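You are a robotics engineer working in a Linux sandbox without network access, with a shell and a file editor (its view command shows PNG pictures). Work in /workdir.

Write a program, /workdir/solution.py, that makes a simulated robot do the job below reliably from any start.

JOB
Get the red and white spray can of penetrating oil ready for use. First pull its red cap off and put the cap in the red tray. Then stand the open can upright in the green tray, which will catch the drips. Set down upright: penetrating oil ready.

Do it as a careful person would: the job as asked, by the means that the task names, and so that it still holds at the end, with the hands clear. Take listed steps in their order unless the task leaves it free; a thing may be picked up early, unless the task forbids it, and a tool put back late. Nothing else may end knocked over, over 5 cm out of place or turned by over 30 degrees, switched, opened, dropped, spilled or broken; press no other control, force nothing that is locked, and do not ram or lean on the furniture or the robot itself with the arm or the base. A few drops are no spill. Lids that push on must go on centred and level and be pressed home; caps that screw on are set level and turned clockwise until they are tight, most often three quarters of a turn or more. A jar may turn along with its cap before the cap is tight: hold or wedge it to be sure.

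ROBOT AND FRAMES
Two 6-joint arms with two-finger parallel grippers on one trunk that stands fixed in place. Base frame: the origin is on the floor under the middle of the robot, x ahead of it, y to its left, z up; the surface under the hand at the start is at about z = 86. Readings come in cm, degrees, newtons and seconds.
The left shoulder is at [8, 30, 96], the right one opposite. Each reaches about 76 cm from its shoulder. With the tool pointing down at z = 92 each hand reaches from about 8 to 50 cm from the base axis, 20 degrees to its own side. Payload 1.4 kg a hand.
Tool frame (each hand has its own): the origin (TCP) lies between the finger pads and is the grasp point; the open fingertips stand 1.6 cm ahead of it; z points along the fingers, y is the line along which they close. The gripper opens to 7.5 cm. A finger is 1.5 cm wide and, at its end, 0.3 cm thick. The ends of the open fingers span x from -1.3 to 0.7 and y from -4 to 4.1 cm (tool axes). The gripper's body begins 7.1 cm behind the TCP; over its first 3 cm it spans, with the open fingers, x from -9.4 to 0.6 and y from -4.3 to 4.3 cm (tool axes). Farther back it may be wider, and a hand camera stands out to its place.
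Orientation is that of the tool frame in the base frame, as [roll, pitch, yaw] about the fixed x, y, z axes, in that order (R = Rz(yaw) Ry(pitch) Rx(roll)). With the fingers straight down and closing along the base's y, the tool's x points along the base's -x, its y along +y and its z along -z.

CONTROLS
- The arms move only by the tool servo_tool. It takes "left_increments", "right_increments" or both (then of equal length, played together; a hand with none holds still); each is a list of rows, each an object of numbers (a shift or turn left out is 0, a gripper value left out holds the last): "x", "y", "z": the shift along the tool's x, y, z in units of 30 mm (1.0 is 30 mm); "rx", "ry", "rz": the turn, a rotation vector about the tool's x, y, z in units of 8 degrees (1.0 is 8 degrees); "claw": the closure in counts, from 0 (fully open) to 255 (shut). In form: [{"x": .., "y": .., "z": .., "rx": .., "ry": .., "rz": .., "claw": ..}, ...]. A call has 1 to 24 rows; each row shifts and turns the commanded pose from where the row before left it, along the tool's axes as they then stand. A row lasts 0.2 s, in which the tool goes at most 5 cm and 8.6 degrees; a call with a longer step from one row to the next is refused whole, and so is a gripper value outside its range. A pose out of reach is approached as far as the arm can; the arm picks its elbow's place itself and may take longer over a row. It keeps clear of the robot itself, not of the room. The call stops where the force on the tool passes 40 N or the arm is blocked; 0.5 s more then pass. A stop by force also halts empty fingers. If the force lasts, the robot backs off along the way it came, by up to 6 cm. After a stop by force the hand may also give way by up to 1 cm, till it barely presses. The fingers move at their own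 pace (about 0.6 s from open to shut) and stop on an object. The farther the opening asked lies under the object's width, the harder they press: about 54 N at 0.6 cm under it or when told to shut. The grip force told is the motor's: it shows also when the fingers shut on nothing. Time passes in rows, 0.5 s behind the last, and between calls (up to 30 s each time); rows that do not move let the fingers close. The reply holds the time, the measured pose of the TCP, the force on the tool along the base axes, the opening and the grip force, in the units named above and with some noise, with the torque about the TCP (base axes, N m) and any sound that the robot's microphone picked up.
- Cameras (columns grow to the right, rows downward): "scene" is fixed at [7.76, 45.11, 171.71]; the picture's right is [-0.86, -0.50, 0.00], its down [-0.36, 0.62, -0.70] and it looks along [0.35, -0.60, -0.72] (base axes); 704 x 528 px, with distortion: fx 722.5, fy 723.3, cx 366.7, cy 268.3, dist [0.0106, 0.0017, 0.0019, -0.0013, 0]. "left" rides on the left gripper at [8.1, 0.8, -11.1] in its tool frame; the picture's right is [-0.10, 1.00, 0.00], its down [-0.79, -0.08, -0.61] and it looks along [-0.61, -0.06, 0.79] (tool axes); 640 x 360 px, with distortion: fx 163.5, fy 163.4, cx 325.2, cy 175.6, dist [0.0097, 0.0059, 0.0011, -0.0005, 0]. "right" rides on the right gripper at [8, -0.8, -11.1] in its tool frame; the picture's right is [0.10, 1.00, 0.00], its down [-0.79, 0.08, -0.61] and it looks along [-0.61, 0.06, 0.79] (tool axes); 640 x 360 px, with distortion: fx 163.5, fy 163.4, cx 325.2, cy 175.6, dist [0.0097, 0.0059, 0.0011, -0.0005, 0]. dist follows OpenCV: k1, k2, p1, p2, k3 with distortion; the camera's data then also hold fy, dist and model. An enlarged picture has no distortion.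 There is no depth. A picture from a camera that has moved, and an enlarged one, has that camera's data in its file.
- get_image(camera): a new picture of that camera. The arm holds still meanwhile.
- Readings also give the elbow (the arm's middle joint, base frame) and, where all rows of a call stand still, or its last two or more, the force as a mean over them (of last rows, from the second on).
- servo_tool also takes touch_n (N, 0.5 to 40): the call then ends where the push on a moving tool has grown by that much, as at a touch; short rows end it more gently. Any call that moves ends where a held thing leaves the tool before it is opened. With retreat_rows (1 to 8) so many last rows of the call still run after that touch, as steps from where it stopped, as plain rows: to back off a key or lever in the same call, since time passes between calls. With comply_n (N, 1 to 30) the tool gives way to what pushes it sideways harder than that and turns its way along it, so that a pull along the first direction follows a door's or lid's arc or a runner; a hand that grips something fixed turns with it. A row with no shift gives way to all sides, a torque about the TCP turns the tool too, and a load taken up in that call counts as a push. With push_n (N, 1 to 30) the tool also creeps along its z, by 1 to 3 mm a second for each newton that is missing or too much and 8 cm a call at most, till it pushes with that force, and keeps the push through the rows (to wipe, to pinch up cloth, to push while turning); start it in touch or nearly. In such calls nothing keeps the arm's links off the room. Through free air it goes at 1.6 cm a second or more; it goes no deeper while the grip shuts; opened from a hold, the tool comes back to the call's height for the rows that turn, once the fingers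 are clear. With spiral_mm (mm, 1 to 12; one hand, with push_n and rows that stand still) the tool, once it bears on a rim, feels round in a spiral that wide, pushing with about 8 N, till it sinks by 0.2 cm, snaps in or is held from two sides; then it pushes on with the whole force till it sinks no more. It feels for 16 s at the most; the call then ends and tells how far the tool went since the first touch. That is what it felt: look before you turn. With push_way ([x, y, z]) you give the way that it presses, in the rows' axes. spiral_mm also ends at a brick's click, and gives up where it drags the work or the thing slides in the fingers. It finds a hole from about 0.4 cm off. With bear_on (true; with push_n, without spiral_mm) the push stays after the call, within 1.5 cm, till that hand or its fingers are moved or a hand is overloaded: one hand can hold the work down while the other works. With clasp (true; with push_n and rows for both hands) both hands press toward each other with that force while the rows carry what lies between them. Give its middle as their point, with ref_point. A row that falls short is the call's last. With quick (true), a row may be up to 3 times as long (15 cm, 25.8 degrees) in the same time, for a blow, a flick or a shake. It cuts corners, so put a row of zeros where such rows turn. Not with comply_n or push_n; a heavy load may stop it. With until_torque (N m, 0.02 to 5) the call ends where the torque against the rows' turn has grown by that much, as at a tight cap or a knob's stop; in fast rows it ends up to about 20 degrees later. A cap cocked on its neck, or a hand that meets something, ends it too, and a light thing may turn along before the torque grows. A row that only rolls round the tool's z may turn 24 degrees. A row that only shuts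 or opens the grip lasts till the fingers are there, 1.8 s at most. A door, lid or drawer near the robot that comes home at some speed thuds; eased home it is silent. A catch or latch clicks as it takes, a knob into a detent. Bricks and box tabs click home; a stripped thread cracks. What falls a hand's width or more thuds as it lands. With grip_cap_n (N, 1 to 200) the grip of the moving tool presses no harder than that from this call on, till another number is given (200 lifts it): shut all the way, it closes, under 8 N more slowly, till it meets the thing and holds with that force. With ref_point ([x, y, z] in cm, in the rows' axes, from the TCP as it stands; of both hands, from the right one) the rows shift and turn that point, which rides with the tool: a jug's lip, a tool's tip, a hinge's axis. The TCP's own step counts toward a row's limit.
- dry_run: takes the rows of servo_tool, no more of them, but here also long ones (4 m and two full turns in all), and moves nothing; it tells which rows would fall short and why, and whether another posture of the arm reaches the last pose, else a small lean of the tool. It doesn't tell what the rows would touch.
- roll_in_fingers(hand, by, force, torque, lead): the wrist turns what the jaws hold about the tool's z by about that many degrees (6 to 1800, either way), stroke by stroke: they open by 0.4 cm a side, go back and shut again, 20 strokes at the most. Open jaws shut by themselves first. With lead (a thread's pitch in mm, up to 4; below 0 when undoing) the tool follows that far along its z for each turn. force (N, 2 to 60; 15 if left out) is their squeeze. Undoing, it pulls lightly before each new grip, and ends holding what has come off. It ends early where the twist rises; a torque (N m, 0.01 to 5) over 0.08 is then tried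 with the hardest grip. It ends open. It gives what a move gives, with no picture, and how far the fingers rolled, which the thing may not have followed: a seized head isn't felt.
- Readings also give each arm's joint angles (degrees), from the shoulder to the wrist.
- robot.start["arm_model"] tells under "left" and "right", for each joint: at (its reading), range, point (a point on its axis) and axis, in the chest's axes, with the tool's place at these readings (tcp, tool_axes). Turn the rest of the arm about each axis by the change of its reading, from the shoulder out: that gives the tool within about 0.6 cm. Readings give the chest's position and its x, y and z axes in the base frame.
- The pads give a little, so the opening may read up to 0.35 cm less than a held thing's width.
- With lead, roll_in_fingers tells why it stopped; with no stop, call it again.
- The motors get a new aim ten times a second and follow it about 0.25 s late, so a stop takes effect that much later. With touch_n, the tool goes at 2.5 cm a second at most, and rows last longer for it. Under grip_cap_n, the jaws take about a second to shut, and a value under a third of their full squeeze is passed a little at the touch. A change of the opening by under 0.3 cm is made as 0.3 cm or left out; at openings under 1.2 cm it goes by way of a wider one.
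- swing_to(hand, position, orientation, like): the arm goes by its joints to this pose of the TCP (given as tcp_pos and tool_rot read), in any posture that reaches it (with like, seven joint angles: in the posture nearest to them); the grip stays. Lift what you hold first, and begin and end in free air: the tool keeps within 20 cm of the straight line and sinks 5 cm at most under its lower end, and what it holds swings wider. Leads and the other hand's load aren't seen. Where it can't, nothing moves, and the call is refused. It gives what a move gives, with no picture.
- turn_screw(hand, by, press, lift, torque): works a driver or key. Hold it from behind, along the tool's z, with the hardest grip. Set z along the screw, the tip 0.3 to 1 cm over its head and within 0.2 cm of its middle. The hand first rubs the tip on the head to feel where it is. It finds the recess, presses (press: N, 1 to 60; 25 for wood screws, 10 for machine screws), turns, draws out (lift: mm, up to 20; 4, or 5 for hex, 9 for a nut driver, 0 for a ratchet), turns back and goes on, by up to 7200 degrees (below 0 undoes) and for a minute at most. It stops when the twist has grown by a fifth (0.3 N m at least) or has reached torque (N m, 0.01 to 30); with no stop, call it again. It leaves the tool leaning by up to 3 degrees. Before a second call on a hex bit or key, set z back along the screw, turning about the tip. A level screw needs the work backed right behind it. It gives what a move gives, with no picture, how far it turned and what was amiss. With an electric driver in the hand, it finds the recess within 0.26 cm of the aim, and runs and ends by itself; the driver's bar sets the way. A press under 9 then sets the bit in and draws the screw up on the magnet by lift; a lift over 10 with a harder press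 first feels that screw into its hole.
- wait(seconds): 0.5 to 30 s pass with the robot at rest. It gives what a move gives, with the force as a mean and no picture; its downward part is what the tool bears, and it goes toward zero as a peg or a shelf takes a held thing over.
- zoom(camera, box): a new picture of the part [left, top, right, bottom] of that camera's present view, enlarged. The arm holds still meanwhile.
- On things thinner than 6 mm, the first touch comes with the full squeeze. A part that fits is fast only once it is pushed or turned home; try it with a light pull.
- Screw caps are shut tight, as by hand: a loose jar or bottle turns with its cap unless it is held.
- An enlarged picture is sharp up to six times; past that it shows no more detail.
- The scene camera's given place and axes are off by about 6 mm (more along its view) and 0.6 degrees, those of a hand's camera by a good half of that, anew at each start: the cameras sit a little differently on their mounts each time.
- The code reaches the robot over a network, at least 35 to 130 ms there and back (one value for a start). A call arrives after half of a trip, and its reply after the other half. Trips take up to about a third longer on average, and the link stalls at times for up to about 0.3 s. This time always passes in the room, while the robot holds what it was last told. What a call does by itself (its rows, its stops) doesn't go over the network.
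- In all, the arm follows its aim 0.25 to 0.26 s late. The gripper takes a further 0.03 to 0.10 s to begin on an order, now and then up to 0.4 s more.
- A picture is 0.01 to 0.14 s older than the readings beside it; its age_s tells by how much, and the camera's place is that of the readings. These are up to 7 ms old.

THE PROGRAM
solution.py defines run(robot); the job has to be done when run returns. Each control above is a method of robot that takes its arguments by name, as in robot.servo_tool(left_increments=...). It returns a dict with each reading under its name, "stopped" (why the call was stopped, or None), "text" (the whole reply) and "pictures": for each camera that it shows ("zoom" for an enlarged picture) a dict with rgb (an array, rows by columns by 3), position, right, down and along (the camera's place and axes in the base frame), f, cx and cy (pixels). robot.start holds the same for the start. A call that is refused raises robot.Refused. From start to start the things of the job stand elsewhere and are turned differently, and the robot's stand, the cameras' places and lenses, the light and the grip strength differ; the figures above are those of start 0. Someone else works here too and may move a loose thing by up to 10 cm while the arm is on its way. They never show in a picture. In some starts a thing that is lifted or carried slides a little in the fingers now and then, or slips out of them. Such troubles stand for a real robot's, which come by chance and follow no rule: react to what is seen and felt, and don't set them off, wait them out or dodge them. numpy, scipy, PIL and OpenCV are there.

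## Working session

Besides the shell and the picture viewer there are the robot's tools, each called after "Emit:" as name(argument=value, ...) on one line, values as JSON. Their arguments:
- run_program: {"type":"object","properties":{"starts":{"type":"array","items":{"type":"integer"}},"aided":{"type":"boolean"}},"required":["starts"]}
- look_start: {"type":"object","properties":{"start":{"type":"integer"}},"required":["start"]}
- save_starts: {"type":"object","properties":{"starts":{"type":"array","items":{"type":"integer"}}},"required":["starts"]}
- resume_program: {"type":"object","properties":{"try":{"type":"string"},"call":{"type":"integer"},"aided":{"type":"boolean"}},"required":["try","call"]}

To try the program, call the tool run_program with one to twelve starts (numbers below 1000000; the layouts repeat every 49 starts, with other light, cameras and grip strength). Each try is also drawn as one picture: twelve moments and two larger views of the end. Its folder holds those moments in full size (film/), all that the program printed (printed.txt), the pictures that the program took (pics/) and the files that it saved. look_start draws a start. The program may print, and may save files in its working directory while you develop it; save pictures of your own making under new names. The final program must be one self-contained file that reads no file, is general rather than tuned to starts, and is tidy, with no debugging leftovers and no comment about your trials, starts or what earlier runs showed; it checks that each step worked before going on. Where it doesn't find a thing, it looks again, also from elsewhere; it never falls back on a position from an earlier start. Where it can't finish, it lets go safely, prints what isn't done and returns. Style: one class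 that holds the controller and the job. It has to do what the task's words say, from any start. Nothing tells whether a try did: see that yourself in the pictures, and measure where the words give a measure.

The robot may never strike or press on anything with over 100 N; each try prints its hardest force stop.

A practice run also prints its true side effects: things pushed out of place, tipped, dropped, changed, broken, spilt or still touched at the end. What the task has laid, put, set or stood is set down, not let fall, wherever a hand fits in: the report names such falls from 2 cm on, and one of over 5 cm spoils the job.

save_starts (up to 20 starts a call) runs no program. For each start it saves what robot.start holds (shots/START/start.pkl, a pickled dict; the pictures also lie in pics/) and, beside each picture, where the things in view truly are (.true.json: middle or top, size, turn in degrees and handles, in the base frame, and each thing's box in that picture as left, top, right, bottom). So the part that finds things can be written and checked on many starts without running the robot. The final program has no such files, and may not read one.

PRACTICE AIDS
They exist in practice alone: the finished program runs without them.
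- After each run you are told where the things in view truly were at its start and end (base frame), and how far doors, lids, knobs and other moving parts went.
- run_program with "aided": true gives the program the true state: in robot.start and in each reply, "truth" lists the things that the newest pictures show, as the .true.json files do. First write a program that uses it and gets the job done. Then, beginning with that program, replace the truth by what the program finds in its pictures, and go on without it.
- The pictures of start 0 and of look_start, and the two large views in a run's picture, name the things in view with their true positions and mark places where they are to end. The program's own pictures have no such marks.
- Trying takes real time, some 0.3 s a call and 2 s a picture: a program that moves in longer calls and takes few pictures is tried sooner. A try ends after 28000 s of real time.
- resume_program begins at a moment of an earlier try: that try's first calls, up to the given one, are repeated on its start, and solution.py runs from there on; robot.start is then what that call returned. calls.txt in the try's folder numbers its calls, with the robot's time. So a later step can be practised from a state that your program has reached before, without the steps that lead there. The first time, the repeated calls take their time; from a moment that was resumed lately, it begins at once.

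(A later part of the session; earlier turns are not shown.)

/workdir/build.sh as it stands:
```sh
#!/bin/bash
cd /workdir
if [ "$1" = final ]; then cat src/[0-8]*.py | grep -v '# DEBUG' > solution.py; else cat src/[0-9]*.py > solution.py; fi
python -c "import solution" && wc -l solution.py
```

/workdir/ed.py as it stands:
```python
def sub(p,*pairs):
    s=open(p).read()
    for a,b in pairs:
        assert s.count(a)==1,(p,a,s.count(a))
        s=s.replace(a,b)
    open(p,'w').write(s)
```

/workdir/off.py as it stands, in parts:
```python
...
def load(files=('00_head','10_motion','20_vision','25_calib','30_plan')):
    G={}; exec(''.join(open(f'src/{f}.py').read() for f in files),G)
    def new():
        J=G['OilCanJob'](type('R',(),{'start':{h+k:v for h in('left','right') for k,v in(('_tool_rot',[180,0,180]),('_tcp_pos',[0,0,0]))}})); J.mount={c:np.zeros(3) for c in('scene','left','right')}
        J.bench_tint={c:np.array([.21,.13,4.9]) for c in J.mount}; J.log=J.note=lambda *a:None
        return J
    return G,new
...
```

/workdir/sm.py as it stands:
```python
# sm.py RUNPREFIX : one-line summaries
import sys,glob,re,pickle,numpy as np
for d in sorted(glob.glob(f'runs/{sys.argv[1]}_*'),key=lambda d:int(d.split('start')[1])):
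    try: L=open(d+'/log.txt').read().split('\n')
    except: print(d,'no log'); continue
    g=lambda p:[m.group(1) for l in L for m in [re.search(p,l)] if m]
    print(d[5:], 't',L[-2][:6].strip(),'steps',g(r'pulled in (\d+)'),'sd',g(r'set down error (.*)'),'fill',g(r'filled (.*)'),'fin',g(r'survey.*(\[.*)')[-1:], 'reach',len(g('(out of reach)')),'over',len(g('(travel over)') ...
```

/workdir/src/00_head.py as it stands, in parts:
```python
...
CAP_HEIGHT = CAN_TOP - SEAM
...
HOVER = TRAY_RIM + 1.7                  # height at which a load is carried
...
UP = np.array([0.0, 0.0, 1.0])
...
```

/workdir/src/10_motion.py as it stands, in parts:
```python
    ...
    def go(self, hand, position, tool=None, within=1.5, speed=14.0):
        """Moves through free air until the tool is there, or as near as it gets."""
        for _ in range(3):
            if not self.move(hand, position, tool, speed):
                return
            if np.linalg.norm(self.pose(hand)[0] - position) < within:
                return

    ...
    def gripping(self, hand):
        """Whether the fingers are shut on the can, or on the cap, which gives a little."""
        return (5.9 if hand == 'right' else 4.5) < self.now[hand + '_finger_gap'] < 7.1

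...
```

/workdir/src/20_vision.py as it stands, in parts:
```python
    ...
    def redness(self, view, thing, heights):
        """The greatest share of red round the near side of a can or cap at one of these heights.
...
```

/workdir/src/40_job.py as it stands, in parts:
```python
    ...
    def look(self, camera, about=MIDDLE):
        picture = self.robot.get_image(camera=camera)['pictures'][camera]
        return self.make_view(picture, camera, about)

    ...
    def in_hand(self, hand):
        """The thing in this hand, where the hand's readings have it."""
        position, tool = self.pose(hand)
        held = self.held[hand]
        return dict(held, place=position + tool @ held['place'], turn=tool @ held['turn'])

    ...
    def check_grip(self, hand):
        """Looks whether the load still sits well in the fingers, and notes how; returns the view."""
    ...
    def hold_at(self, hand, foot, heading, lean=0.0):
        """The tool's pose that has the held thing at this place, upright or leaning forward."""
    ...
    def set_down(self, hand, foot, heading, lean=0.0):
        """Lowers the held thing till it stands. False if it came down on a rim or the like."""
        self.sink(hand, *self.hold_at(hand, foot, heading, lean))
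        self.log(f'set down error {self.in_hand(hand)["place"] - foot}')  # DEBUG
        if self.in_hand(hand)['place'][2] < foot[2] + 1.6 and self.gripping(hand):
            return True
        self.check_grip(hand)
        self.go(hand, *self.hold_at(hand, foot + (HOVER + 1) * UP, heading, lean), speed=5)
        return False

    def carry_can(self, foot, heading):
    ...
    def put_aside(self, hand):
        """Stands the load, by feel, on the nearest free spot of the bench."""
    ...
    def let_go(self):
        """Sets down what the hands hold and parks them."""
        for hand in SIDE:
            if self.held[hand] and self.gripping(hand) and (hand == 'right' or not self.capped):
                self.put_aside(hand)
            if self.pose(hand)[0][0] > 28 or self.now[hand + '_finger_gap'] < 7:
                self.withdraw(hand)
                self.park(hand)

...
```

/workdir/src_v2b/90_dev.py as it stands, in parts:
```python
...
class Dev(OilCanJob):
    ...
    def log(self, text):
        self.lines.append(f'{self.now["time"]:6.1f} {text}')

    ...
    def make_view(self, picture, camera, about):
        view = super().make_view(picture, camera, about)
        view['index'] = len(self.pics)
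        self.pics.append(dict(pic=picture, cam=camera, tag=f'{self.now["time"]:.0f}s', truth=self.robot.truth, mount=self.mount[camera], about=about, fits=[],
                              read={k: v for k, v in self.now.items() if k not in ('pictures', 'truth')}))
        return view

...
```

Emit:
run_program(starts=[0,10,31,38], aided=true)

```text
start 0: the program ran to its end; ended at 221 s after 176 calls; force stops 0; side effects: none; picture: runs/023_start0/film.png
truly, at the start (base frame, cm): penetrating oil can middle [48.4, -11.3, 94.1], turned 100.0 degrees; reject tray top [46.0, 9.6, 86.4], turned 173.0 degrees; good tray top [49.9, -26.7, 86.4], turned 72.0 degrees; green pass tray middle [49.9, -26.7, 87.5], turned 72.0 degrees; red reject tray middle [46.0, 9.6, 87.5], turned 173.0 degrees; lid middle [48.4, -11.3, 101.3], turned 100.0 degrees; pliers middle [70.3, -38.2, 86.8], turned -80.0 degrees; hex key middle [71.0, -15.0, 86.2], turned -82.0 degrees; yellow clip tray middle [75.0, 42.0, 87.5], turned -90.0 degrees; insulating tape middle [72.0, -51.0, 86.9], turned -90.0 degrees; spanner middle [77.0, -19.0, 86.4], turned -94.0 degrees; scorched ring middle [71.0, 6.0, 86.3], turned -90.0 degrees; socket screw middle [68.5, -2.1, 86.5], turned -102.0 degrees; steel setting disc middle [80.0, -40.0, 86.5], turned -90.0 degrees; socket screw middle [73.7, -4.6, 86.5], turned -66.0 degrees; scorched ring middle [76.0, 4.8, 86.3], turned -90.0 degrees
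truly, at the end (base frame, cm): 
truly, parts that move: clip feeder switch turns from -22 (shut) to 22 (open) degrees: -22 at the start, -22 to -22 on the way, -22 at the end; clip feeder speed dial turns from -120 (shut) to 120 (open) degrees: 0 at the start, 0 to 0 on the way, 0 at the end
Setback: the can is not where it was.
Setback: staged.
Penetrating oil ready.

start 10: the program ran to its end; ended at 181 s after 142 calls; force stops 0; side effects: none; picture: runs/023_start10/film.png
truly, at the start (base frame, cm): penetrating oil can middle [45.2, 0.3, 94.1], turned 146.0 degrees; reject tray top [45.2, 20.1, 86.4], turned -154.0 degrees; good tray top [55.7, -23.3, 86.4], turned -114.0 degrees; red reject tray middle [45.2, 20.1, 87.5], turned -154.0 degrees; green pass tray middle [55.7, -23.3, 87.5], turned -114.0 degrees; pliers middle [70.3, -33.2, 86.8], turned -80.0 degrees; lid middle [45.2, 0.3, 101.3], turned 146.0 degrees; hex key middle [71.0, -10.0, 86.2], turned -82.0 degrees; insulating tape middle [72.0, -46.0, 86.9], turned -90.0 degrees; scorched ring middle [71.0, 11.0, 86.3], turned -90.0 degrees; yellow clip tray middle [75.0, 47.0, 87.5], turned -90.0 degrees; socket screw middle [68.5, 2.9, 86.5], turned -102.0 degrees; spanner middle [77.0, -14.0, 86.4], turned -94.0 degrees; steel setting disc middle [80.0, -35.0, 86.5], turned -90.0 degrees; scorched ring middle [76.0, 9.8, 86.3], turned -90.0 degrees; spring clip middle [78.6, 49.7, 86.6], turned -88.0 degrees
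truly, at the end (base frame, cm): penetrating oil can middle [56.4, -23.5, 94.5], turned -164.0 degrees; reject tray top [45.2, 19.7, 86.4], turned -153.0 degrees; good tray top [56.0, -23.2, 86.4], turned -114.0 degrees; lid middle [45.4, 18.7, 89.7], turned -154.0 degrees; red reject tray middle [45.2, 19.7, 87.5], turned -153.0 degrees; green pass tray middle [56.0, -23.2, 87.5], turned -114.0 degrees
truly, parts that move: throttle knob turns from -90 (shut) to 90 (open) degrees: 90 at the start, 90 to 90 on the way, 90 at the end; gauge plunger slides from 0 (shut) to 40 (open) mm: -0 at the start, -0 to -0 on the way, -0 at the end
Setback: the can is not where it was.
Setback: staged.
Penetrating oil ready.

start 31: the program ran to its end; ended at 239 s after 190 calls; force stops 0; side effects: none; picture: runs/023_start31/film.png
truly, at the start (base frame, cm): penetrating oil can middle [52.9, 10.2, 94.1], turned -156.0 degrees; reject tray top [55.7, 25.6, 86.4], turned -129.0 degrees; good tray top [48.3, -16.1, 86.4], turned -156.0 degrees; green pass tray middle [48.3, -16.1, 87.5], turned -156.0 degrees; red reject tray middle [55.7, 25.6, 87.5], turned -129.0 degrees; pliers middle [65.3, -28.2, 86.8], turned -80.0 degrees; lid middle [52.9, 10.2, 101.3], turned -156.0 degrees; insulating tape middle [67.0, -41.0, 86.9], turned -90.0 degrees; scorched ring middle [66.0, 16.0, 86.3], turned -90.0 degrees; socket screw middle [63.5, 7.9, 86.5], turned -102.0 degrees; spring clip middle [66.5, 49.6, 86.6], turned -85.0 degrees; spring clip middle [68.2, 49.8, 86.6], turned 88.0 degrees; hex key middle [66.0, -5.0, 86.2], turned -82.0 degrees; scorched ring middle [71.0, 14.8, 86.3], turned -90.0 degrees; steel setting disc middle [75.0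, -30.0, 86.5], turned -90.0 degrees; spring clip middle [66.4, 54.5, 86.6], turned 91.0 degrees
truly, at the end (base frame, cm): penetrating oil can middle [49.3, -15.6, 94.5], turned -96.0 degrees; reject tray top [56.0, 25.5, 86.4], turned -129.0 degrees; good tray top [49.0, -15.8, 86.4], turned -156.0 degrees; green pass tray middle [49.0, -15.8, 87.5], turned -156.0 degrees; lid middle [55.6, 26.2, 88.7], turned -111.0 degrees; red reject tray middle [56.0, 25.5, 87.5], turned -129.0 degrees; pliers middle [65.3, -28.2, 86.8], turned -80.0 degrees
truly, parts that move: parts scale tare button slides from 0 (shut) to 2 (open) mm: -0 at the start, -0 to -0 on the way, -0 at the end
Setback: the can is not where it was.
Setback: staged.
Penetrating oil ready.

start 38: the program ran to its end; ended at 291 s after 234 calls; force stops 0; side effects: none; picture: runs/023_start38/film.png
truly, at the start (base frame, cm): penetrating oil can middle [53.6, 4.8, 94.1], turned 154.0 degrees; reject tray top [58.6, 22.7, 86.4], turned -33.0 degrees; good tray top [44.6, -16.6, 86.4], turned -87.0 degrees; green pass tray middle [44.6, -16.6, 87.5], turned -87.0 degrees; red reject tray middle [58.6, 22.7, 87.5], turned -33.0 degrees; pliers middle [65.3, -33.2, 86.8], turned -80.0 degrees; hex key middle [66.0, -10.0, 86.2], turned -82.0 degrees; lid middle [53.6, 4.8, 101.3], turned 154.0 degrees; insulating tape middle [67.0, -46.0, 86.9], turned -90.0 degrees; scorched ring middle [66.0, 11.0, 86.3], turned -90.0 degrees; yellow clip tray middle [70.0, 47.0, 87.5], turned -90.0 degrees; steel setting disc middle [75.0, -35.0, 86.5], turned -90.0 degrees; spanner middle [72.0, -14.0, 86.4], turned -94.0 degrees; socket screw middle [63.5, 2.9, 86.5], turned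 -102.0 degrees; scorched ring middle [71.0, 9.8, 86.3], turned -90.0 degrees; spring clip middle [73.6, 49.7, 86.6], turned -88.0 degrees
truly, at the end (base frame, cm): penetrating oil can middle [45.7, -16.5, 94.5], turned -88.0 degrees; reject tray top [58.7, 22.7, 86.4], turned -33.0 degrees; good tray top [45.1, -16.4, 86.4], turned -87.0 degrees; green pass tray middle [45.1, -16.4, 87.5], turned -87.0 degrees; lid middle [58.8, 22.8, 88.7], turned -104.0 degrees; red reject tray middle [58.7, 22.7, 87.5], turned -33.0 degrees; pliers middle [65.3, -33.2, 86.8], turned -80.0 degrees
truly, parts that move: hand valve lever turns from -20 (shut) to 20 (open) degrees: -20 at the start, -20 to -20 on the way, -20 at the end; blue release sleeve slides from 0 (shut) to 5 (open) mm: -0 at the start, -0 to -0 on the way, -0 at the end; ring feeder switch turns from -22 (shut) to 22 (open) degrees: -22 at the start, -22 to -22 on the way, -22 at the end
Setback: the can is not where it was.
Setback: the load has slid in the right hand.
Setback: staged.
Penetrating oil ready.
```

```bash
cd /workdir && python sm.py 023 | cut -c1-420; n=$(grep -n "staged red" runs/023_start10/log.txt | head -1 | cut -d: -f1); sed -n "$((n)),$((n+50))p" runs/023_start10/log.txt | cut -c1-200
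```

```text
023_start0 t 220.5 steps ['3'] sd ['[ 0.29  0.16 -0.26]', '[ 0.93 -0.59  0.27]', '[ 0.73  0.16 -0.24]'] fill ['0.23', '0.23'] fin ['[0.22 0.05 0.  ]'] reach 6 over 0 ['(staged can)', 'the can is not where it was', '(staged red)', '(staged aside)', 'staged', '(staged green)']
023_start10 t 180.8 steps ['3'] sd ['[ 0.13  0.31 -0.34]', '[ 0.79 -0.11 -0.03]'] fill ['0.79', '0.79'] fin ['[ 0.13 -0.17 -0.  ]'] reach 0 over 0 ['(staged can)', 'the can is not where it was', '(staged red)', '(staged aside)', 'staged', '(staged green)']
023_start31 t 239.0 steps ['7'] sd ['[ 0.06  0.37 -0.01]', '[ 0.81 -0.1   0.03]', '[ 0.73  0.22 -0.24]'] fill ['0.64', '0.65'] fin ['[0.5  0.08 0.  ]'] reach 3 over 0 ['(staged can)', 'the can is not where it was', '(staged red)', '(staged aside)', 'staged', '(staged green)']
023_start38 t 291.4 steps ['3'] sd ['[ 0.13  0.43 -0.17]', '[ 0.71 -0.18  0.72]', '[ 0.86  0.16 -0.43]'] fill ['0.23', '0.23'] fin ['[0.94 0.23 0.  ]'] reach 8 over 1 ['(staged can)', 'the can is not where it was', 'the load has slid in the right hand', '(staged red)', '(staged aside)', 'staged', '(staged green)']
  93.7 SETBACK (staged red)
  93.7 SETBACK (staged aside)
  93.7 SETBACK staged
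  95.2 c77 l [ 45.11  11.51 107.7 ] h-86 p36 r2 e[-0.11  0.1   0.03] L[-0.17  0.2   0.7 ] F[ 5. -0.  2.] gap 6.53 g18  
  96.6 c78 l [ 45.08  15.4  107.84] h-86 p35 r3 e[-0.14 -0.01  0.17] L[-0.04  0.21  0.53] F[-2. -1. -2.] gap 6.53 g18  
 100.8 c79 l [45.4  15.43 92.46] h-86 p35 r4 e[0.18 0.02 1.1 ] L[-0.22  0.19 -0.57] F[1. 0. 4.] gap 6.53 g18  
 102.2 c80 l [45.39 15.13 92.35] h-86 p34 r4 e[ 0.17 -0.28  1.09] L[-0.39  0.48 -1.66] F[-4. -0.  5.] gap 6.53 g18  
 103.6 c81 l [45.51 15.   92.22] h-86 p33 r4 e[ 0.29 -0.41  1.07] L[-0.69  0.89 -2.73] F[-5. -0.  7.] gap 6.53 g17  
 105.0 c82 l [45.52 14.9  92.43] h-87 p33 r4 L[-0.01  0.1  -0.21] F[-4. -0. -0.] gap 6.53 g17  
 106.8 c83 l [45.54 14.98 92.45] h-86 p33 r4 F[-0.  1.  0.] gap 7.5 g0  
 108.2 c84 l [45.28 15.19 93.47] h-86 p33 r2 e[-0.23 -0.29 -1.18] F[-0. -0. -1.] gap 7.5 g0  
 109.4 c85 l [45.51 15.46 94.62] h-86 p33 r4 e[ 0.   -0.02 -0.03] F[-0. -1. -2.] gap 7.5 g0  
 111.0 c86 l [45.41 18.52 96.04] h-86 p33 r4 e[0.09 0.05 0.39] F[-1. -1. -1.] gap 7.5 g0  
 112.4 c87 l [44.8  25.02 99.25] h-86 p32 r1 e[-0.11  0.06  0.3 ] F[-5. -3. -3.] gap 7.5 g0  
 116.8 c88 l [ 26.39  32.14 103.95] h-0 p45 r-0 e[ 0.39  0.14 -0.05] F[-1.  2. -1.] gap 7.5 g0  
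 118.1 c89 r [45.47  0.42 95.21] h95 p6 r3 e[-0.08 -0.05  1.09] L[ 0.03 -0.04 -1.25] F[-4. -3.  4.] gap 6.55 g55  
 119.3 c90 r [45.47  0.45 95.31] h95 p6 r3 L[ 0.   -0.03 -0.1 ] F[-3. -1.  1.] gap 6.55 g55  
 120.7 c91 r [45.52  0.48 95.31] h95 p6 r3 F[-3. -1.  2.] gap 7.5 g0  
 122.1 c92 r [45.51  0.21 96.29] h95 p6 r4 e[-0.05  0.23 -1.22] F[ 0.  1. -2.] gap 7.5 g0  
 123.3 c93 r [45.67 -0.04 97.51] h95 p6 r3 e[ 0.11 -0.02  0.  ] F[-1.  1. -2.] gap 7.5 g0  
 124.9 c94 r [45.74 -3.05 98.39] h95 p6 r3 e[-0.09 -0.04 -0.12] F[ 0.  2. -3.] gap 7.5 g0  
 126.5 c95 r [ 46.16  -9.39 103.06] h95 p24 r-2 e[-0.24  0.09  1.25] F[-4.  1. -2.] gap 7.5 g0  
 131.3 c96 r [ 26.32 -31.94 103.91] h0 p45 r-1 e[ 0.32  0.06 -0.09] F[ 0. -0. -0.] gap 7.5 g0  
 131.3   #27 scene open can [45.32  0.2  86.  ] up [0. 0.] seen 0.79 score 0.93 err [-0.78 -0.9  -0.  ]
 131.3   #27 scene red [44.46 19.   86.  ] up [-0.  0.] seen 0.77 score 1.0 err [-0.74 -0.7  -0.  ]
 131.3   #27 scene green [ 54.82 -24.43  86.  ] up [0. 0.] seen 0.99 score 1.0 err [-0.88 -1.13 -0.  ]
 131.3   #27 scene lying cap [45.87  0.01 86.  ] up [-0.  0.] seen 0.45 score 0.43 err [  0.47 -18.69  -1.4 ] tilt 90
 131.3 filled 0.79
 131.3 survey capped False stowed True stood False [-9.5  24.63 -0.  ]
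 134.6 c98 r [30.45 -8.03 99.57] h24 p18 r5 e[-0.03 -0.24  0.21] F[-0. -1.  2.] gap 7.5 g0  
 134.6   #28 scene red [44.46 19.   86.  ] up [-0.  0.] seen 0.79 score 1.0 err [-0.74 -0.7  -0.  ]
 134.6   #28 scene green [ 54.81 -24.43  86.  ] up [-0.  0.] seen 0.99 score 1.0 err [-0.89 -1.13 -0.  ]
 134.6   #29 right open can [46.15  2.69 87.35] up [ 1. -6.] seen 0.64 score 0.96 err [0.05 1.59 1.35]
 137.8 c101 r [39.24 -1.7  97.74] h25 p13 r6 e[-0.31 -0.07 -0.43] F[-3. -2.  0.] gap 7.5 g0  
 137.8   #30 right open can [46.1   2.51 87.01] up [ 1.2 -6.1] seen 0.58 score None err [0.   1.41 1.01]
 137.8 stage 7 error [ 0.22 -0.23  0.13]
 139.5 c103 r [42.25 -0.33 95.85] h25 p9 r6 e[ 0.04 -0.01  0.2 ] F[-2. -2.  1.] gap 7.5 g0  
 139.5   #31 right open can [46.08  2.42 87.05] up [ 1.5 -6.2] seen 0.55 score None err [-0.02  1.32  1.05]
 139.5 stage 4 error [-0.07 -0.1  -0.15]
 140.9 c105 r [43.84  0.35 95.17] h25 p8 r6 e[-0.01 -0.03 -0.06] F[-3. -2. -1.] gap 7.5 g0  
 140.9   #32 right open can [46.22  2.56 87.  ] up [ 1.7 -6.4] seen 0.53 score None err [0.12 1.46 1.  ]
 140.9 stage 2.2 error [0.22 0.07 0.01]
 142.2 c107 r [45.27  1.17 95.74] h25 p7 r7 e[0.08 0.12 0.52] F[-3. -2.  1.] gap 7.5 g0  
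 142.2   #33 right open can [46.19  2.67 86.92] up [ 1.8 -6.5] seen 0.55 score None err [0.09 1.57 0.92]
 142.2 stage 0.9 error [-0.1  -0.07 -0.6 ]
 143.5 c109 r [46.07  1.6  95.23] h25 p8 r7 e[0.07 0.09 0.08] F[-3. -3.  1.] gap 7.5 g0  
 143.5   #34 right open can [46.22  2.62 86.9 ] up [ 1.9 -6.6] seen 0.59 score None err [0.12 1.52 0.9 ]
 143.5 stage 0 error [-0.09 -0.13 -0.08]
 145.6 c111 r [46.16  1.56 95.21] h25 p8 r7 F[-2. -2.  1.] gap 6.47 g56  
 145.6   #35 scene red [44.46 19.   86.  ] up [-0.  0.] seen 0.77 score 1.0 err [-0.74 -0.7  -0.  ]
 145.6   #35 scene green [ 54.81 -24.44  86.  ] up [0. 0.] seen 0.99 score 1.0 err [-0.89 -1.14 -0.  ]
```

View /workdir/runs/023_start0/film.png

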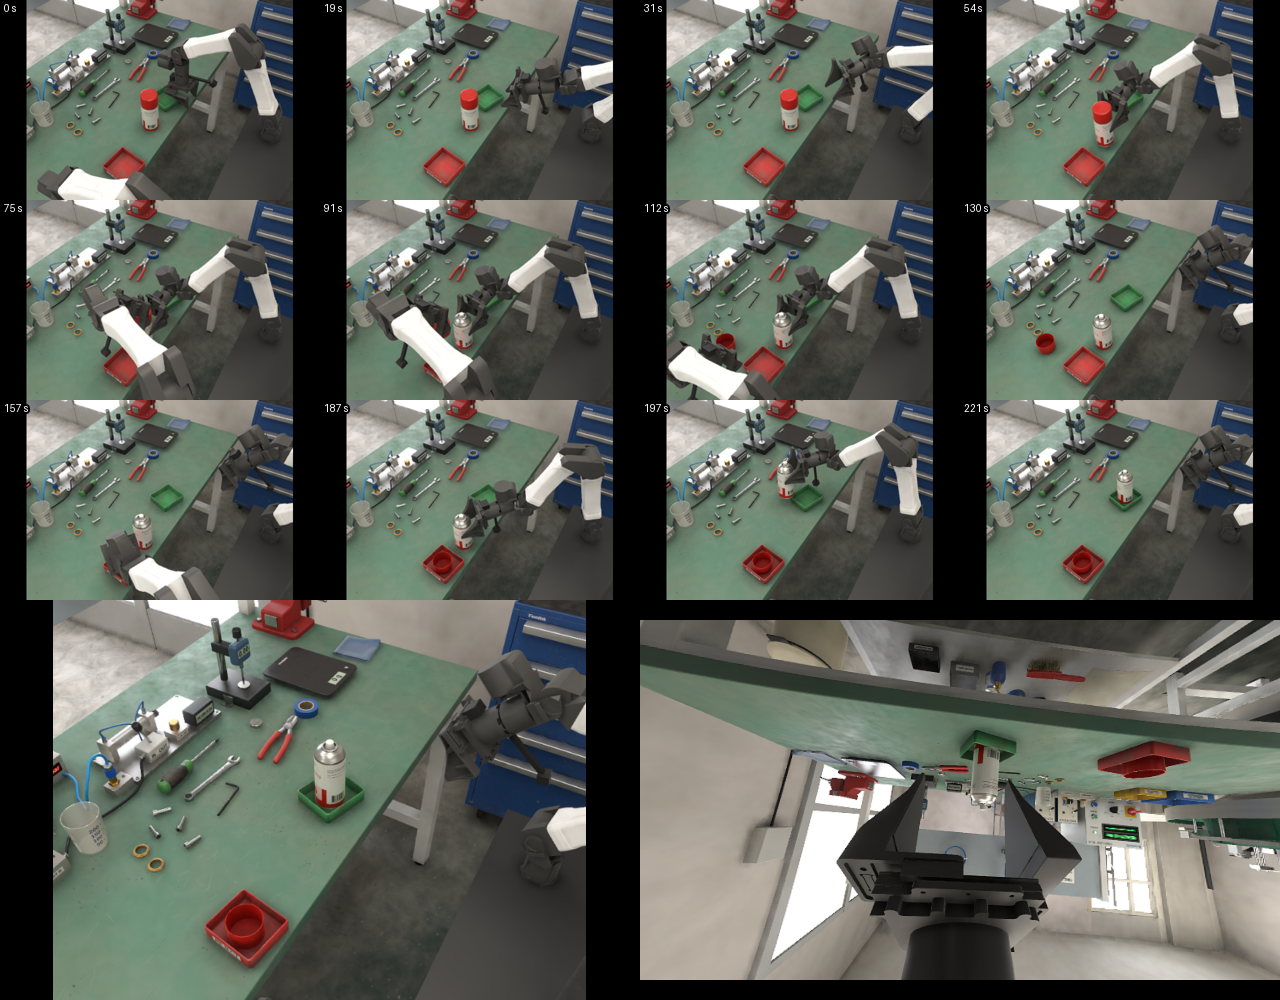

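```bash
cd /workdir && sed -i "s/^SCENARIOS = .*/SCENARIOS = ['red', 'rim', 'canrim']/" src/95_trouble.py && ./build.sh; grep -h "out of reach" runs/023_start{0,31,38}/log.txt | cut -c1-260 | sed 's/out of reach, approached as far as the arm can//' | head -18
```

```text
1169 solution.py
  93.9 c78 l [ 48.57   8.43 107.37] h-95 p29 r2 e[-2.86 -1.87  0.71] L[2.74 2.26 0.35] F[ 6. -0.  3.] gap 6.53 g17  ['left hand : row 2 (row 2: joint 4 at its end (1 is at the shoulder); short by 0.9 cm and 0.0 deg
  94.9 c79 l [ 49.21   8.76 106.5 ] h-94 p29 r1 e[-2.22 -1.54 -0.16] L[1.62 1.25 0.27] F[ 3. -1.  2.] gap 6.53 g18  ['left hand : row 2 (row 2: joint 4 at its end (1 is at the shoulder); short by 1.9 cm and 1.0 deg
  95.7 c80 l [ 49.25   8.96 106.74] h-94 p29 r2 e[-2.18 -1.34  0.08] L[1.65 1.18 0.73] F[-5. -1. -3.] gap 6.53 g18  ['left hand : row 1 (row 1: joint 4 at its end (1 is at the shoulder); short by 1.1 cm and 1.0 deg
 110.4 c88 l [53.09 16.42 96.07] h-94 p28 r3 e[-0.12 -3.55 -2.  ] F[-11.  -2.  -2.] gap 7.5 g0  ['left hand : row 2 (row 2: joint 4 at its end (1 is at the shoulder); short by 2.4 cm and 1.0 degrees)']
 111.2 c89 l [52.94 16.55 96.12] h-94 p27 r2 e[-0.27 -3.42 -1.95] F[-6. -1. -2.] gap 7.5 g0  ['left hand : row 1 (row 1: joint 4 at its end (1 is at the shoulder); short by 1.8 cm and 1.0 degrees)']
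 112.0 c90 l [52.92 16.9  96.35] h-94 p27 r2 e[-0.29 -3.07 -1.72] F[-6. -2. -2.] gap 7.5 g0  ['left hand : row 1 (row 1: joint 4 at its end (1 is at the shoulder); short by 1.8 cm and 1.0 degrees)']
 140.3 c105 r [ 49.08   3.72 101.93] h106 p19 r-1 e[-0.77  1.72  0.91] F[-6. -2. -1.] gap 7.49 g0  ["right hand : row 3 (row 3: the arm can't take that pose from this posture; short by 1.1 cm and 2.0 degrees)"]
 141.1 c106 r [ 49.12   3.6  101.63] h106 p20 r-1 e[-0.73  1.6   0.61] F[-3. -0.  0.] gap 7.49 g0  ["right hand : row 1 (row 1: the arm can't take that pose from this posture; short by 0.9 cm and 3.0 degrees)"]
 141.9 c107 r [ 49.13   3.59 101.64] h106 p20 r-1 e[-0.72  1.59  0.62] F[-1.  0. -0.] gap 7.49 g0  ["right hand : row 1 (row 1: the arm can't take that pose from this posture; short by 0.9 cm and 2.0 degrees)"]
  26.4 c16 r [ 53.74 -22.28 105.4 ] h80 p21 r-0 e[ 0.39  2.84 -1.15] F[-8.  3. -3.] gap 7.49 g0  ['right hand : row 2 (row 2: joint 4 at its end (1 is at the shoulder); short by 1.3 cm and 1.0 degrees)']
  27.3 c17 r [ 53.61 -22.64 105.2 ] h79 p22 r0 e[ 0.26  2.48 -1.35] F[-2.  2. -1.] gap 7.49 g0  ['right hand : row 1 (row 1: joint 4 at its end (1 is at the shoulder); short by 0.9 cm and 1.0 degrees)']
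  28.1 c18 r [ 53.5  -23.2  104.86] h79 p23 r0 e[ 0.15  1.92 -1.69] F[-4.  2. -3.] gap 7.49 g0  ['right hand : row 1 (row 1: joint 4 at its end (1 is at the shoulder); short by 0.9 cm and 1.0 degrees)']
  77.2 c59 r [ 50.27  -0.96 103.62] h101 p22 r-1 e[-0.45  0.44  0.68] F[-7. -1. -1.] gap 7.49 g0  ['right hand : row 4 (row 4: joint 4 at its end (1 is at the shoulder); short by 0.7 cm and 2.0 degrees)']
  77.9 c60 r [ 50.12  -0.99 104.66] h101 p22 r-2 e[-0.15 -0.03 -4.94] F[-4. -2.  0.] gap 7.49 g0  ["right hand : row 1 (row 1: the arm can't take that pose from this posture; short by 0.9 cm and 0.0 degrees)"]
  78.7 c61 r [ 50.09  -0.97 104.7 ] h101 p22 r-2 e[-0.18 -0.01 -4.9 ] F[ 0. -0. -0.] gap 7.49 g0  ['right hand : row 1 (row 1: joint 4 at its end (1 is at the shoulder); short by 2.1 cm and 1.0 degrees)']
  79.6 c62 r [ 50.07  -0.98 104.71] h101 p22 r-1 e[-0.2  -0.02 -4.89] F[ 1.  1. -1.] gap 7.49 g0  ['right hand : row 1 (row 1: joint 4 at its end (1 is at the shoulder); short by 2.2 cm and 0.0 degrees)']
 171.1 c137 l [39.75 31.9  96.36] h-78 p27 r1 e[ 0.36 -1.02 -0.07] F[-3. -4. -1.] gap 7.49 g0  ['left hand : row 3 (row 3: joint 4, 6 at its end (1 is at the shoulder); short by 1.0 cm and 1.0 degrees)']
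```

Emit:
run_program(starts=[0,10,28], aided=true)

```text
start 0: the program ran to its end; ended at 180 s after 149 calls; force stops 0; side effects: none; picture: runs/024_start0/film.png
truly, at the start (base frame, cm): penetrating oil can middle [48.4, -11.3, 94.1], turned 100.0 degrees; reject tray top [46.0, 9.6, 86.4], turned 173.0 degrees; good tray top [49.9, -26.7, 86.4], turned 72.0 degrees; green pass tray middle [49.9, -26.7, 87.5], turned 72.0 degrees; red reject tray middle [46.0, 9.6, 87.5], turned 173.0 degrees; lid middle [48.4, -11.3, 101.3], turned 100.0 degrees; pliers middle [70.3, -38.2, 86.8], turned -80.0 degrees; hex key middle [71.0, -15.0, 86.2], turned -82.0 degrees; yellow clip tray middle [75.0, 42.0, 87.5], turned -90.0 degrees; insulating tape middle [72.0, -51.0, 86.9], turned -90.0 degrees; spanner middle [77.0, -19.0, 86.4], turned -94.0 degrees; scorched ring middle [71.0, 6.0, 86.3], turned -90.0 degrees; socket screw middle [68.5, -2.1, 86.5], turned -102.0 degrees; steel setting disc middle [80.0, -40.0, 86.5], turned -90.0 degrees; socket screw middle [73.7, -4.6, 86.5], turned -66.0 degrees; scorched ring middle [76.0, 4.8, 86.3], turned -90.0 degrees
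truly, at the end (base frame, cm): penetrating oil can middle [50.1, -26.5, 94.5], turned 86.0 degrees; reject tray top [47.0, 8.8, 86.4], turned 175.0 degrees; good tray top [49.8, -26.3, 86.4], turned 71.0 degrees; green pass tray middle [49.8, -26.3, 87.5], turned 71.0 degrees; lid middle [47.5, 9.0, 88.7], turned 180.0 degrees; red reject tray middle [47.0, 8.8, 87.5], turned 175.0 degrees
Penetrating oil ready.

start 10: the program ran to its end; ended at 177 s after 144 calls; force stops 0; side effects: none; picture: runs/024_start10/film.png
truly, at the start (base frame, cm): penetrating oil can middle [45.2, 0.3, 94.1], turned 146.0 degrees; reject tray top [45.2, 20.1, 86.4], turned -154.0 degrees; good tray top [55.7, -23.3, 86.4], turned -114.0 degrees; red reject tray middle [45.2, 20.1, 87.5], turned -154.0 degrees; green pass tray middle [55.7, -23.3, 87.5], turned -114.0 degrees; pliers middle [70.3, -33.2, 86.8], turned -80.0 degrees; lid middle [45.2, 0.3, 101.3], turned 146.0 degrees; hex key middle [71.0, -10.0, 86.2], turned -82.0 degrees; insulating tape middle [72.0, -46.0, 86.9], turned -90.0 degrees; scorched ring middle [71.0, 11.0, 86.3], turned -90.0 degrees; yellow clip tray middle [75.0, 47.0, 87.5], turned -90.0 degrees; socket screw middle [68.5, 2.9, 86.5], turned -102.0 degrees; spanner middle [77.0, -14.0, 86.4], turned -94.0 degrees; steel setting disc middle [80.0, -35.0, 86.5], turned -90.0 degrees; scorched ring middle [76.0, 9.8, 86.3], turned -90.0 degrees; spring clip middle [78.6, 49.7, 86.6], turned -88.0 degrees
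truly, at the end (base frame, cm): penetrating oil can middle [56.3, -23.2, 94.5], turned 116.0 degrees; reject tray top [46.4, 19.6, 86.4], turned -154.0 degrees; good tray top [55.9, -23.2, 86.4], turned -115.0 degrees; lid middle [46.9, 19.4, 88.7], turned -142.0 degrees; red reject tray middle [46.4, 19.6, 87.5], turned -154.0 degrees; green pass tray middle [55.9, -23.2, 87.5], turned -115.0 degrees
truly, parts that move: blue release sleeve slides from 0 (shut) to 5 (open) mm: -0 at the start, -0 to -0 on the way, -0 at the end; throttle knob turns from -90 (shut) to 90 (open) degrees: 90 at the start, 90 to 90 on the way, 90 at the end; gauge plunger slides from 0 (shut) to 40 (open) mm: -0 at the start, -0 to -0 on the way, -0 at the end; hand valve lever turns from -20 (shut) to 20 (open) degrees: -20 at the start, -20 to -20 on the way, -20 at the end
Penetrating oil ready.

start 28: the program ran to its end; ended at 215 s after 170 calls; force stops 0; side effects: none; picture: runs/024_start28/film.png
truly, at the start (base frame, cm): penetrating oil can middle [58.7, 1.1, 94.1], turned 154.0 degrees; reject tray top [46.1, 21.9, 86.4], turned -57.0 degrees; good tray top [49.5, -22.0, 86.4], turned 45.0 degrees; green pass tray middle [49.5, -22.0, 87.5], turned 45.0 degrees; red reject tray middle [46.1, 21.9, 87.5], turned -57.0 degrees; pliers middle [70.3, -38.2, 86.8], turned -80.0 degrees; hex key middle [71.0, -15.0, 86.2], turned -82.0 degrees; lid middle [58.7, 1.1, 101.3], turned 154.0 degrees; spanner middle [77.0, -19.0, 86.4], turned -94.0 degrees; insulating tape middle [72.0, -51.0, 86.9], turned -90.0 degrees; socket screw middle [68.5, -2.1, 86.5], turned -102.0 degrees; steel setting disc middle [80.0, -40.0, 86.5], turned -90.0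 degrees; socket screw middle [73.7, -4.6, 86.5], turned -66.0 degrees
truly, at the end (base frame, cm): penetrating oil can middle [48.7, -22.7, 94.5], turned 162.0 degrees; reject tray top [45.6, 23.1, 86.4], turned -59.0 degrees; good tray top [48.5, -21.8, 86.4], turned 44.0 degrees; lid middle [45.1, 25.2, 89.9], turned -117.0 degrees; red reject tray middle [45.6, 23.1, 87.5], turned -59.0 degrees; green pass tray middle [48.5, -21.8, 87.5], turned 44.0 degrees
Setback: the load has slid in the right hand.
Penetrating oil ready.
```

```bash
cd /workdir && python sm.py 024 | cut -c1-460; n=$(grep -n "staged rim" runs/024_start28/log.txt | head -1 | cut -d: -f1); sed -n "$((n-5)),$((n+18))p" runs/024_start28/log.txt | cut -c1-200
```

```text
024_start0 t 179.5 steps ['2'] sd ['[0.28 0.14 0.06]', '[ 0.79 -0.72  2.06]', '[ 0.86 -0.43 -0.67]', '[0.78 0.06 2.38]', '[ 0.87  0.22 -0.  ]'] fill ['0.28', '0.28'] fin ['[ 0.44 -0.2   0.  ]'] reach 0 over 0 ['(staged red)', 'again', '(staged rim)', 'again', '(staged canrim)']
024_start10 t 176.4 steps ['2'] sd ['[ 0.25  0.46 -0.19]', '[ 0.93 -0.49  2.4 ]', '[ 0.98 -0.33  0.29]', '[0.76 0.04 2.42]', '[ 0.58  0.1  -0.12]'] fill ['0.41', '0.41'] fin ['[ 0.05  0.06 -0.  ]'] reach 0 over 0 ['(staged red)', 'again', '(staged rim)', 'again', '(staged canrim)']
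024_start28 t 215.2 steps ['3'] sd ['[ 0.23  0.53 -0.45]', '[ 0.83 -0.42  0.56]', '[0.83 0.17 2.17]', '[0.89 0.13 0.31]'] fill ['0.17', '0.17'] fin ['[ 0.12 -1.06 -0.  ]'] reach 0 over 0 ['the load has slid in the right hand', '(staged red)', 'again', '(staged rim)', '(staged canrim)']
 133.0   #37 left red [46.43 21.29 86.06] up [-0.9  1.1] seen 0.60 score 0.75 err [ 0.33 -0.61  0.06]
 135.3 c107 l [45.79 22.11 94.6 ] h-60 p37 r1 e[-0.37  0.2   0.09] L[0.23 0.08 0.11] F[-3. -0.  0.] gap 6.43 g15  
 135.3   #38 left cap [46.17 21.42 90.34] up [-0.8  1.4] seen 0.60 score None err [ 0.07 -0.68  0.54] tilt 6
 135.3 grip left: red 1.00 moved [ 0.13  0.07 -0.51]
 135.3   #38 left red [46.01 21.18 86.09] up [-0.   0.8] seen 0.76 score None err [-0.09 -0.72  0.09]
 135.3 SETBACK (staged rim)
 136.7 c109 l [44.59 24.69 94.77] h-59 p38 r0 e[ 0.17 -0.13 -0.79] L[0.06 0.21 0.89] F[ 0. -2. -1.] gap 6.43 g15  
 138.0 c110 l [44.47 24.79 95.56] h-60 p37 r1 e[ 0.05 -0.03  0.  ] L[0.01 0.24 0.89] F[-1. -1. -3.] gap 6.43 g15  
 139.4 c111 l [44.58 24.85 95.  ] h-60 p37 r2 e[0.16 0.03 0.64] L[-0.15  0.2   0.25] F[ 1. -0. -0.] gap 6.43 g15  
 140.9 c112 l [44.48 24.85 94.48] h-60 p37 r2 e[0.06 0.03 0.68] L[-0.21  0.17 -0.43] F[0. 1. 0.] gap 6.43 g15  
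 142.3 c113 l [44.48 24.74 93.89] h-60 p36 r1 e[ 0.06 -0.08  0.61] L[-0.27  0.25 -1.04] F[-2. -0.  3.] gap 6.43 g15  
 143.8 c114 l [44.73 24.4  93.48] h-60 p35 r1 e[ 0.31 -0.42  0.79] L[-0.58  0.66 -1.83] F[-2. -0.  4.] gap 6.43 g16  
 145.2 c115 l [45.   24.55 92.8 ] h-60 p36 r2 e[ 0.58 -0.27  0.52] L[-1.16  0.93 -2.35] F[ 0. -0.  6.] gap 6.43 g15  
 146.7 c116 l [44.69 24.97 91.6 ] h-60 p37 r2 e[0.27 0.15 0.  ] L[-1.43  0.78 -2.35] F[2. 0. 8.] gap 6.45 g15  
 148.1 c117 l [44.94 24.67 91.5 ] h-60 p36 r2 e[ 0.52 -0.15  1.1 ] L[-1.95  0.92 -3.45] F[-0.  1. 10.] gap 6.45 g15  
 150.0 c118 l [45.08 24.47 91.78] h-60 p35 r2 L[-0.14  0.2  -0.28] F[1. 2. 1.] gap 6.45 g16  
 150.0 set down error [ 0.83 -0.42  0.56]
 151.5 c119 l [44.98 24.53 91.64] h-60 p36 r2 F[-2.  0.  0.] gap 7.5 g0  
 152.9 c120 l [44.56 24.75 92.98] h-60 p36 r2 e[-0.17 -0.22 -0.86] F[ 1. -1. -2.] gap 7.5 g0  
 154.8 c121 l [43.28 27.73 94.78] h-60 p36 r2 e[ 0.03  0.15 -0.06] F[-0. -1. -1.] gap 7.5 g0  
 156.2 c122 l [40.01 33.19 98.62] h-61 p35 r1 e[-0.04 -0.04  0.48] F[-2. -3. -2.] gap 7.5 g0  
 159.7 c123 l [ 26.18  32.05 103.73] h-0 p45 r-0 e[ 0.18  0.05 -0.27] F[ 2.  2. -1.] gap 7.5 g0  
 159.7   #39 scene red [45.16 22.26 86.  ] up [-0.  0.] seen 0.73 score 1.0 err [-0.44 -0.84 -0.  ]
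 159.7   #39 scene green [ 48.92 -22.85  86.  ] up [ 0. -0.] seen 0.56 score 0.8 err [-0.58 -0.85 -0.  ]
```

View /workdir/runs/024_start28/film/11_215s.png

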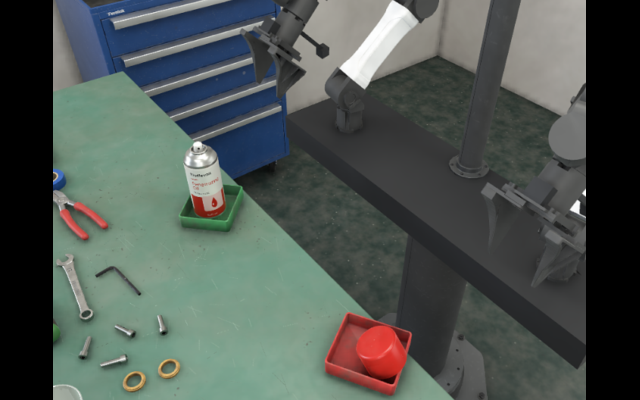

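```bash
cd /workdir && python - <<'E'
from ed import sub
sub('src/40_job.py',
("""        if self.in_hand(hand)['place'][2] < foot[2] + 1.6 and self.gripping(hand):
            return True
        self.check_grip(hand)
        self.go(hand, *self.hold_at(hand, foot + (HOVER + 1) * UP, heading, lean), speed=5)
        return False
""","""        load = self.in_hand(hand)
        tipped = load['kind'] == 'cap' and self.redness(self.look(hand, foot), load, [CAP_HEIGHT + 1]) > 0.5
        if load['kind'] == 'cap': self.log('tipped ' + ' '.join(f'{self.redness(self.last, load, [CAP_HEIGHT + h]):.2f}' for h in (-.3, .2, .5, 1, 1.5)))  # DEBUG
        if load['place'][2] < foot[2] + 1.6 and self.gripping(hand) and not tipped:
            return True
        self.go(hand, *self.hold_at(hand, foot + HOVER * UP, heading, lean), speed=5)
        self.check_grip(hand)
        return False
"""),
("""                self.put_aside(hand)
""","""                self.put_aside(hand)
            if self.held[hand] and hand == 'right':
                self.known['can']['place'] = self.in_hand(hand)['place'] - self.skew[hand]
"""))
sub('src/90_dev.py',("        view['index'] = len(self.pics)\n","        view['index'] = len(self.pics); self.last = view\n"))
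sub('sm.py',("'fill',","'tip',g('tipped (.*)'),'fill',"))
E
sed -i "s/^SCENARIOS = .*/SCENARIOS = ['lowdrop']/" src/95_trouble.py && ./build.sh
```

```text
1174 solution.py
```

Emit:
run_program(starts=[4,7,31], aided=true)

```text
start 4: the program ran to its end; ended at 220 s after 173 calls; force stops 0; side effects: none; picture: runs/025_start4/film.png
truly, at the start (base frame, cm): penetrating oil can middle [43.1, 2.8, 94.1], turned 140.0 degrees; reject tray top [53.7, 26.6, 86.4], turned 162.0 degrees; good tray top [45.9, -21.7, 86.4], turned 171.0 degrees; red reject tray middle [53.7, 26.6, 87.5], turned 162.0 degrees; green pass tray middle [45.9, -21.7, 87.5], turned 171.0 degrees; scorched ring middle [61.0, 16.0, 86.3], turned -90.0 degrees; socket screw middle [58.5, 7.9, 86.5], turned -102.0 degrees; pliers middle [60.3, -28.2, 86.8], turned -80.0 degrees; spring clip middle [61.5, 49.6, 86.6], turned -85.0 degrees; lid middle [43.1, 2.8, 101.3], turned 140.0 degrees; scorched ring middle [66.0, 14.8, 86.3], turned -90.0 degrees; spring clip middle [63.2, 49.8, 86.6], turned 88.0 degrees; spring clip middle [65.0, 50.0, 86.6], turned -92.0 degrees; spring clip middle [61.4, 54.5, 86.6], turned 91.0 degrees; yellow clip tray middle [65.0, 52.0, 87.5], turned -90.0 degrees; socket screw middle [67.2, 9.8, 86.5], turned -21.0 degrees
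truly, at the end (base frame, cm): penetrating oil can middle [46.5, -21.7, 94.5], turned 174.0 degrees; reject tray top [53.8, 26.1, 86.4], turned 162.0 degrees; good tray top [46.4, -21.6, 86.4], turned 171.0 degrees; green pass tray middle [46.4, -21.6, 87.5], turned 171.0 degrees; lid middle [53.7, 25.9, 88.7], turned -170.0 degrees; red reject tray middle [53.8, 26.1, 87.5], turned 162.0 degrees; pliers middle [60.3, -28.2, 86.8], turned -80.0 degrees; insulating tape middle [62.0, -41.0, 86.9], turned -90.0 degrees; scorched ring middle [61.0, 16.0, 86.3], turned -90.0 degrees; spring clip middle [61.5, 49.6, 86.6], turned -85.0 degrees; socket screw middle [58.5, 7.9, 86.5], turned -102.0 degrees
truly, parts that move: parts scale tare button slides from 0 (shut) to 2 (open) mm: -0 at the start, -0 to -0 on the way, -0 at the end; gauge plunger slides from 0 (shut) to 40 (open) mm: -0 at the start, -0 to -0 on the way, -0 at the end; throttle knob turns from -90 (shut) to 90 (open) degrees: 90 at the start, 90 to 90 on the way, 90 at the end
Setback: the left hand has lost its load.
Penetrating oil ready.

start 7: the program ran to its end; ended at 231 s after 188 calls; force stops 0; side effects: none; picture: runs/025_start7/film.png
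truly, at the start (base frame, cm): penetrating oil can middle [59.7, -12.2, 94.1], turned -57.0 degrees; reject tray top [50.7, 12.8, 86.4], turned -106.0 degrees; good tray top [51.3, -28.1, 86.4], turned 135.0 degrees; green pass tray middle [51.3, -28.1, 87.5], turned 135.0 degrees; red reject tray middle [50.7, 12.8, 87.5], turned -106.0 degrees; lid middle [59.7, -12.2, 101.3], turned -57.0 degrees; pliers middle [70.3, -38.2, 86.8], turned -80.0 degrees; hex key middle [71.0, -15.0, 86.2], turned -82.0 degrees; yellow clip tray middle [75.0, 42.0, 87.5], turned -90.0 degrees; insulating tape middle [72.0, -51.0, 86.9], turned -90.0 degrees; spanner middle [77.0, -19.0, 86.4], turned -94.0 degrees; scorched ring middle [71.0, 6.0, 86.3], turned -90.0 degrees; socket screw middle [68.5, -2.1, 86.5], turned -102.0 degrees; steel setting disc middle [80.0, -40.0, 86.5], turned -90.0 degrees; socket screw middle [73.7, -4.6, 86.5], turned -66.0 degrees; scorched ring middle [76.0, 4.8, 86.3], turned -90.0 degrees
truly, at the end (base frame, cm): penetrating oil can middle [52.4, -27.9, 94.5], turned 17.0 degrees; reject tray top [51.1, 12.7, 86.4], turned -106.0 degrees; good tray top [51.6, -28.0, 86.4], turned 135.0 degrees; green pass tray middle [51.6, -28.0, 87.5], turned 135.0 degrees; lid middle [50.5, 12.9, 88.7], turned 30.0 degrees; red reject tray middle [51.1, 12.7, 87.5], turned -106.0 degrees
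Setback: the left hand has lost its load.
Penetrating oil ready.

start 31: the program ran to its end; ended at 226 s after 179 calls; force stops 0; side effects: none; picture: runs/025_start31/film.png
truly, at the start (base frame, cm): penetrating oil can middle [52.9, 10.2, 94.1], turned -156.0 degrees; reject tray top [55.7, 25.6, 86.4], turned -129.0 degrees; good tray top [48.3, -16.1, 86.4], turned -156.0 degrees; green pass tray middle [48.3, -16.1, 87.5], turned -156.0 degrees; red reject tray middle [55.7, 25.6, 87.5], turned -129.0 degrees; pliers middle [65.3, -28.2, 86.8], turned -80.0 degrees; lid middle [52.9, 10.2, 101.3], turned -156.0 degrees; insulating tape middle [67.0, -41.0, 86.9], turned -90.0 degrees; scorched ring middle [66.0, 16.0, 86.3], turned -90.0 degrees; socket screw middle [63.5, 7.9, 86.5], turned -102.0 degrees; spring clip middle [66.5, 49.6, 86.6], turned -85.0 degrees; spring clip middle [68.2, 49.8, 86.6], turned 88.0 degrees; hex key middle [66.0, -5.0, 86.2], turned -82.0 degrees; scorched ring middle [71.0, 14.8, 86.3], turned -90.0 degrees; steel setting disc middle [75.0, -30.0, 86.5], turned -90.0 degrees; spring clip middle [66.4, 54.5, 86.6], turned 91.0 degrees
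truly, at the end (base frame, cm): penetrating oil can middle [49.6, -15.8, 94.5], turned -111.0 degrees; reject tray top [56.2, 25.6, 86.4], turned -129.0 degrees; green pass tray middle [48.9, -15.9, 87.5], turned -156.0 degrees; lid middle [55.7, 25.9, 88.7], turned -85.0 degrees; red reject tray middle [56.2, 25.6, 87.5], turned -129.0 degrees; pliers middle [65.3, -28.2, 86.8], turned -80.0 degrees
truly, parts that move: parts scale tare button slides from 0 (shut) to 2 (open) mm: -0 at the start, -0 to -0 on the way, -0 at the end
Setback: the left hand has lost its load.
Penetrating oil ready.
```

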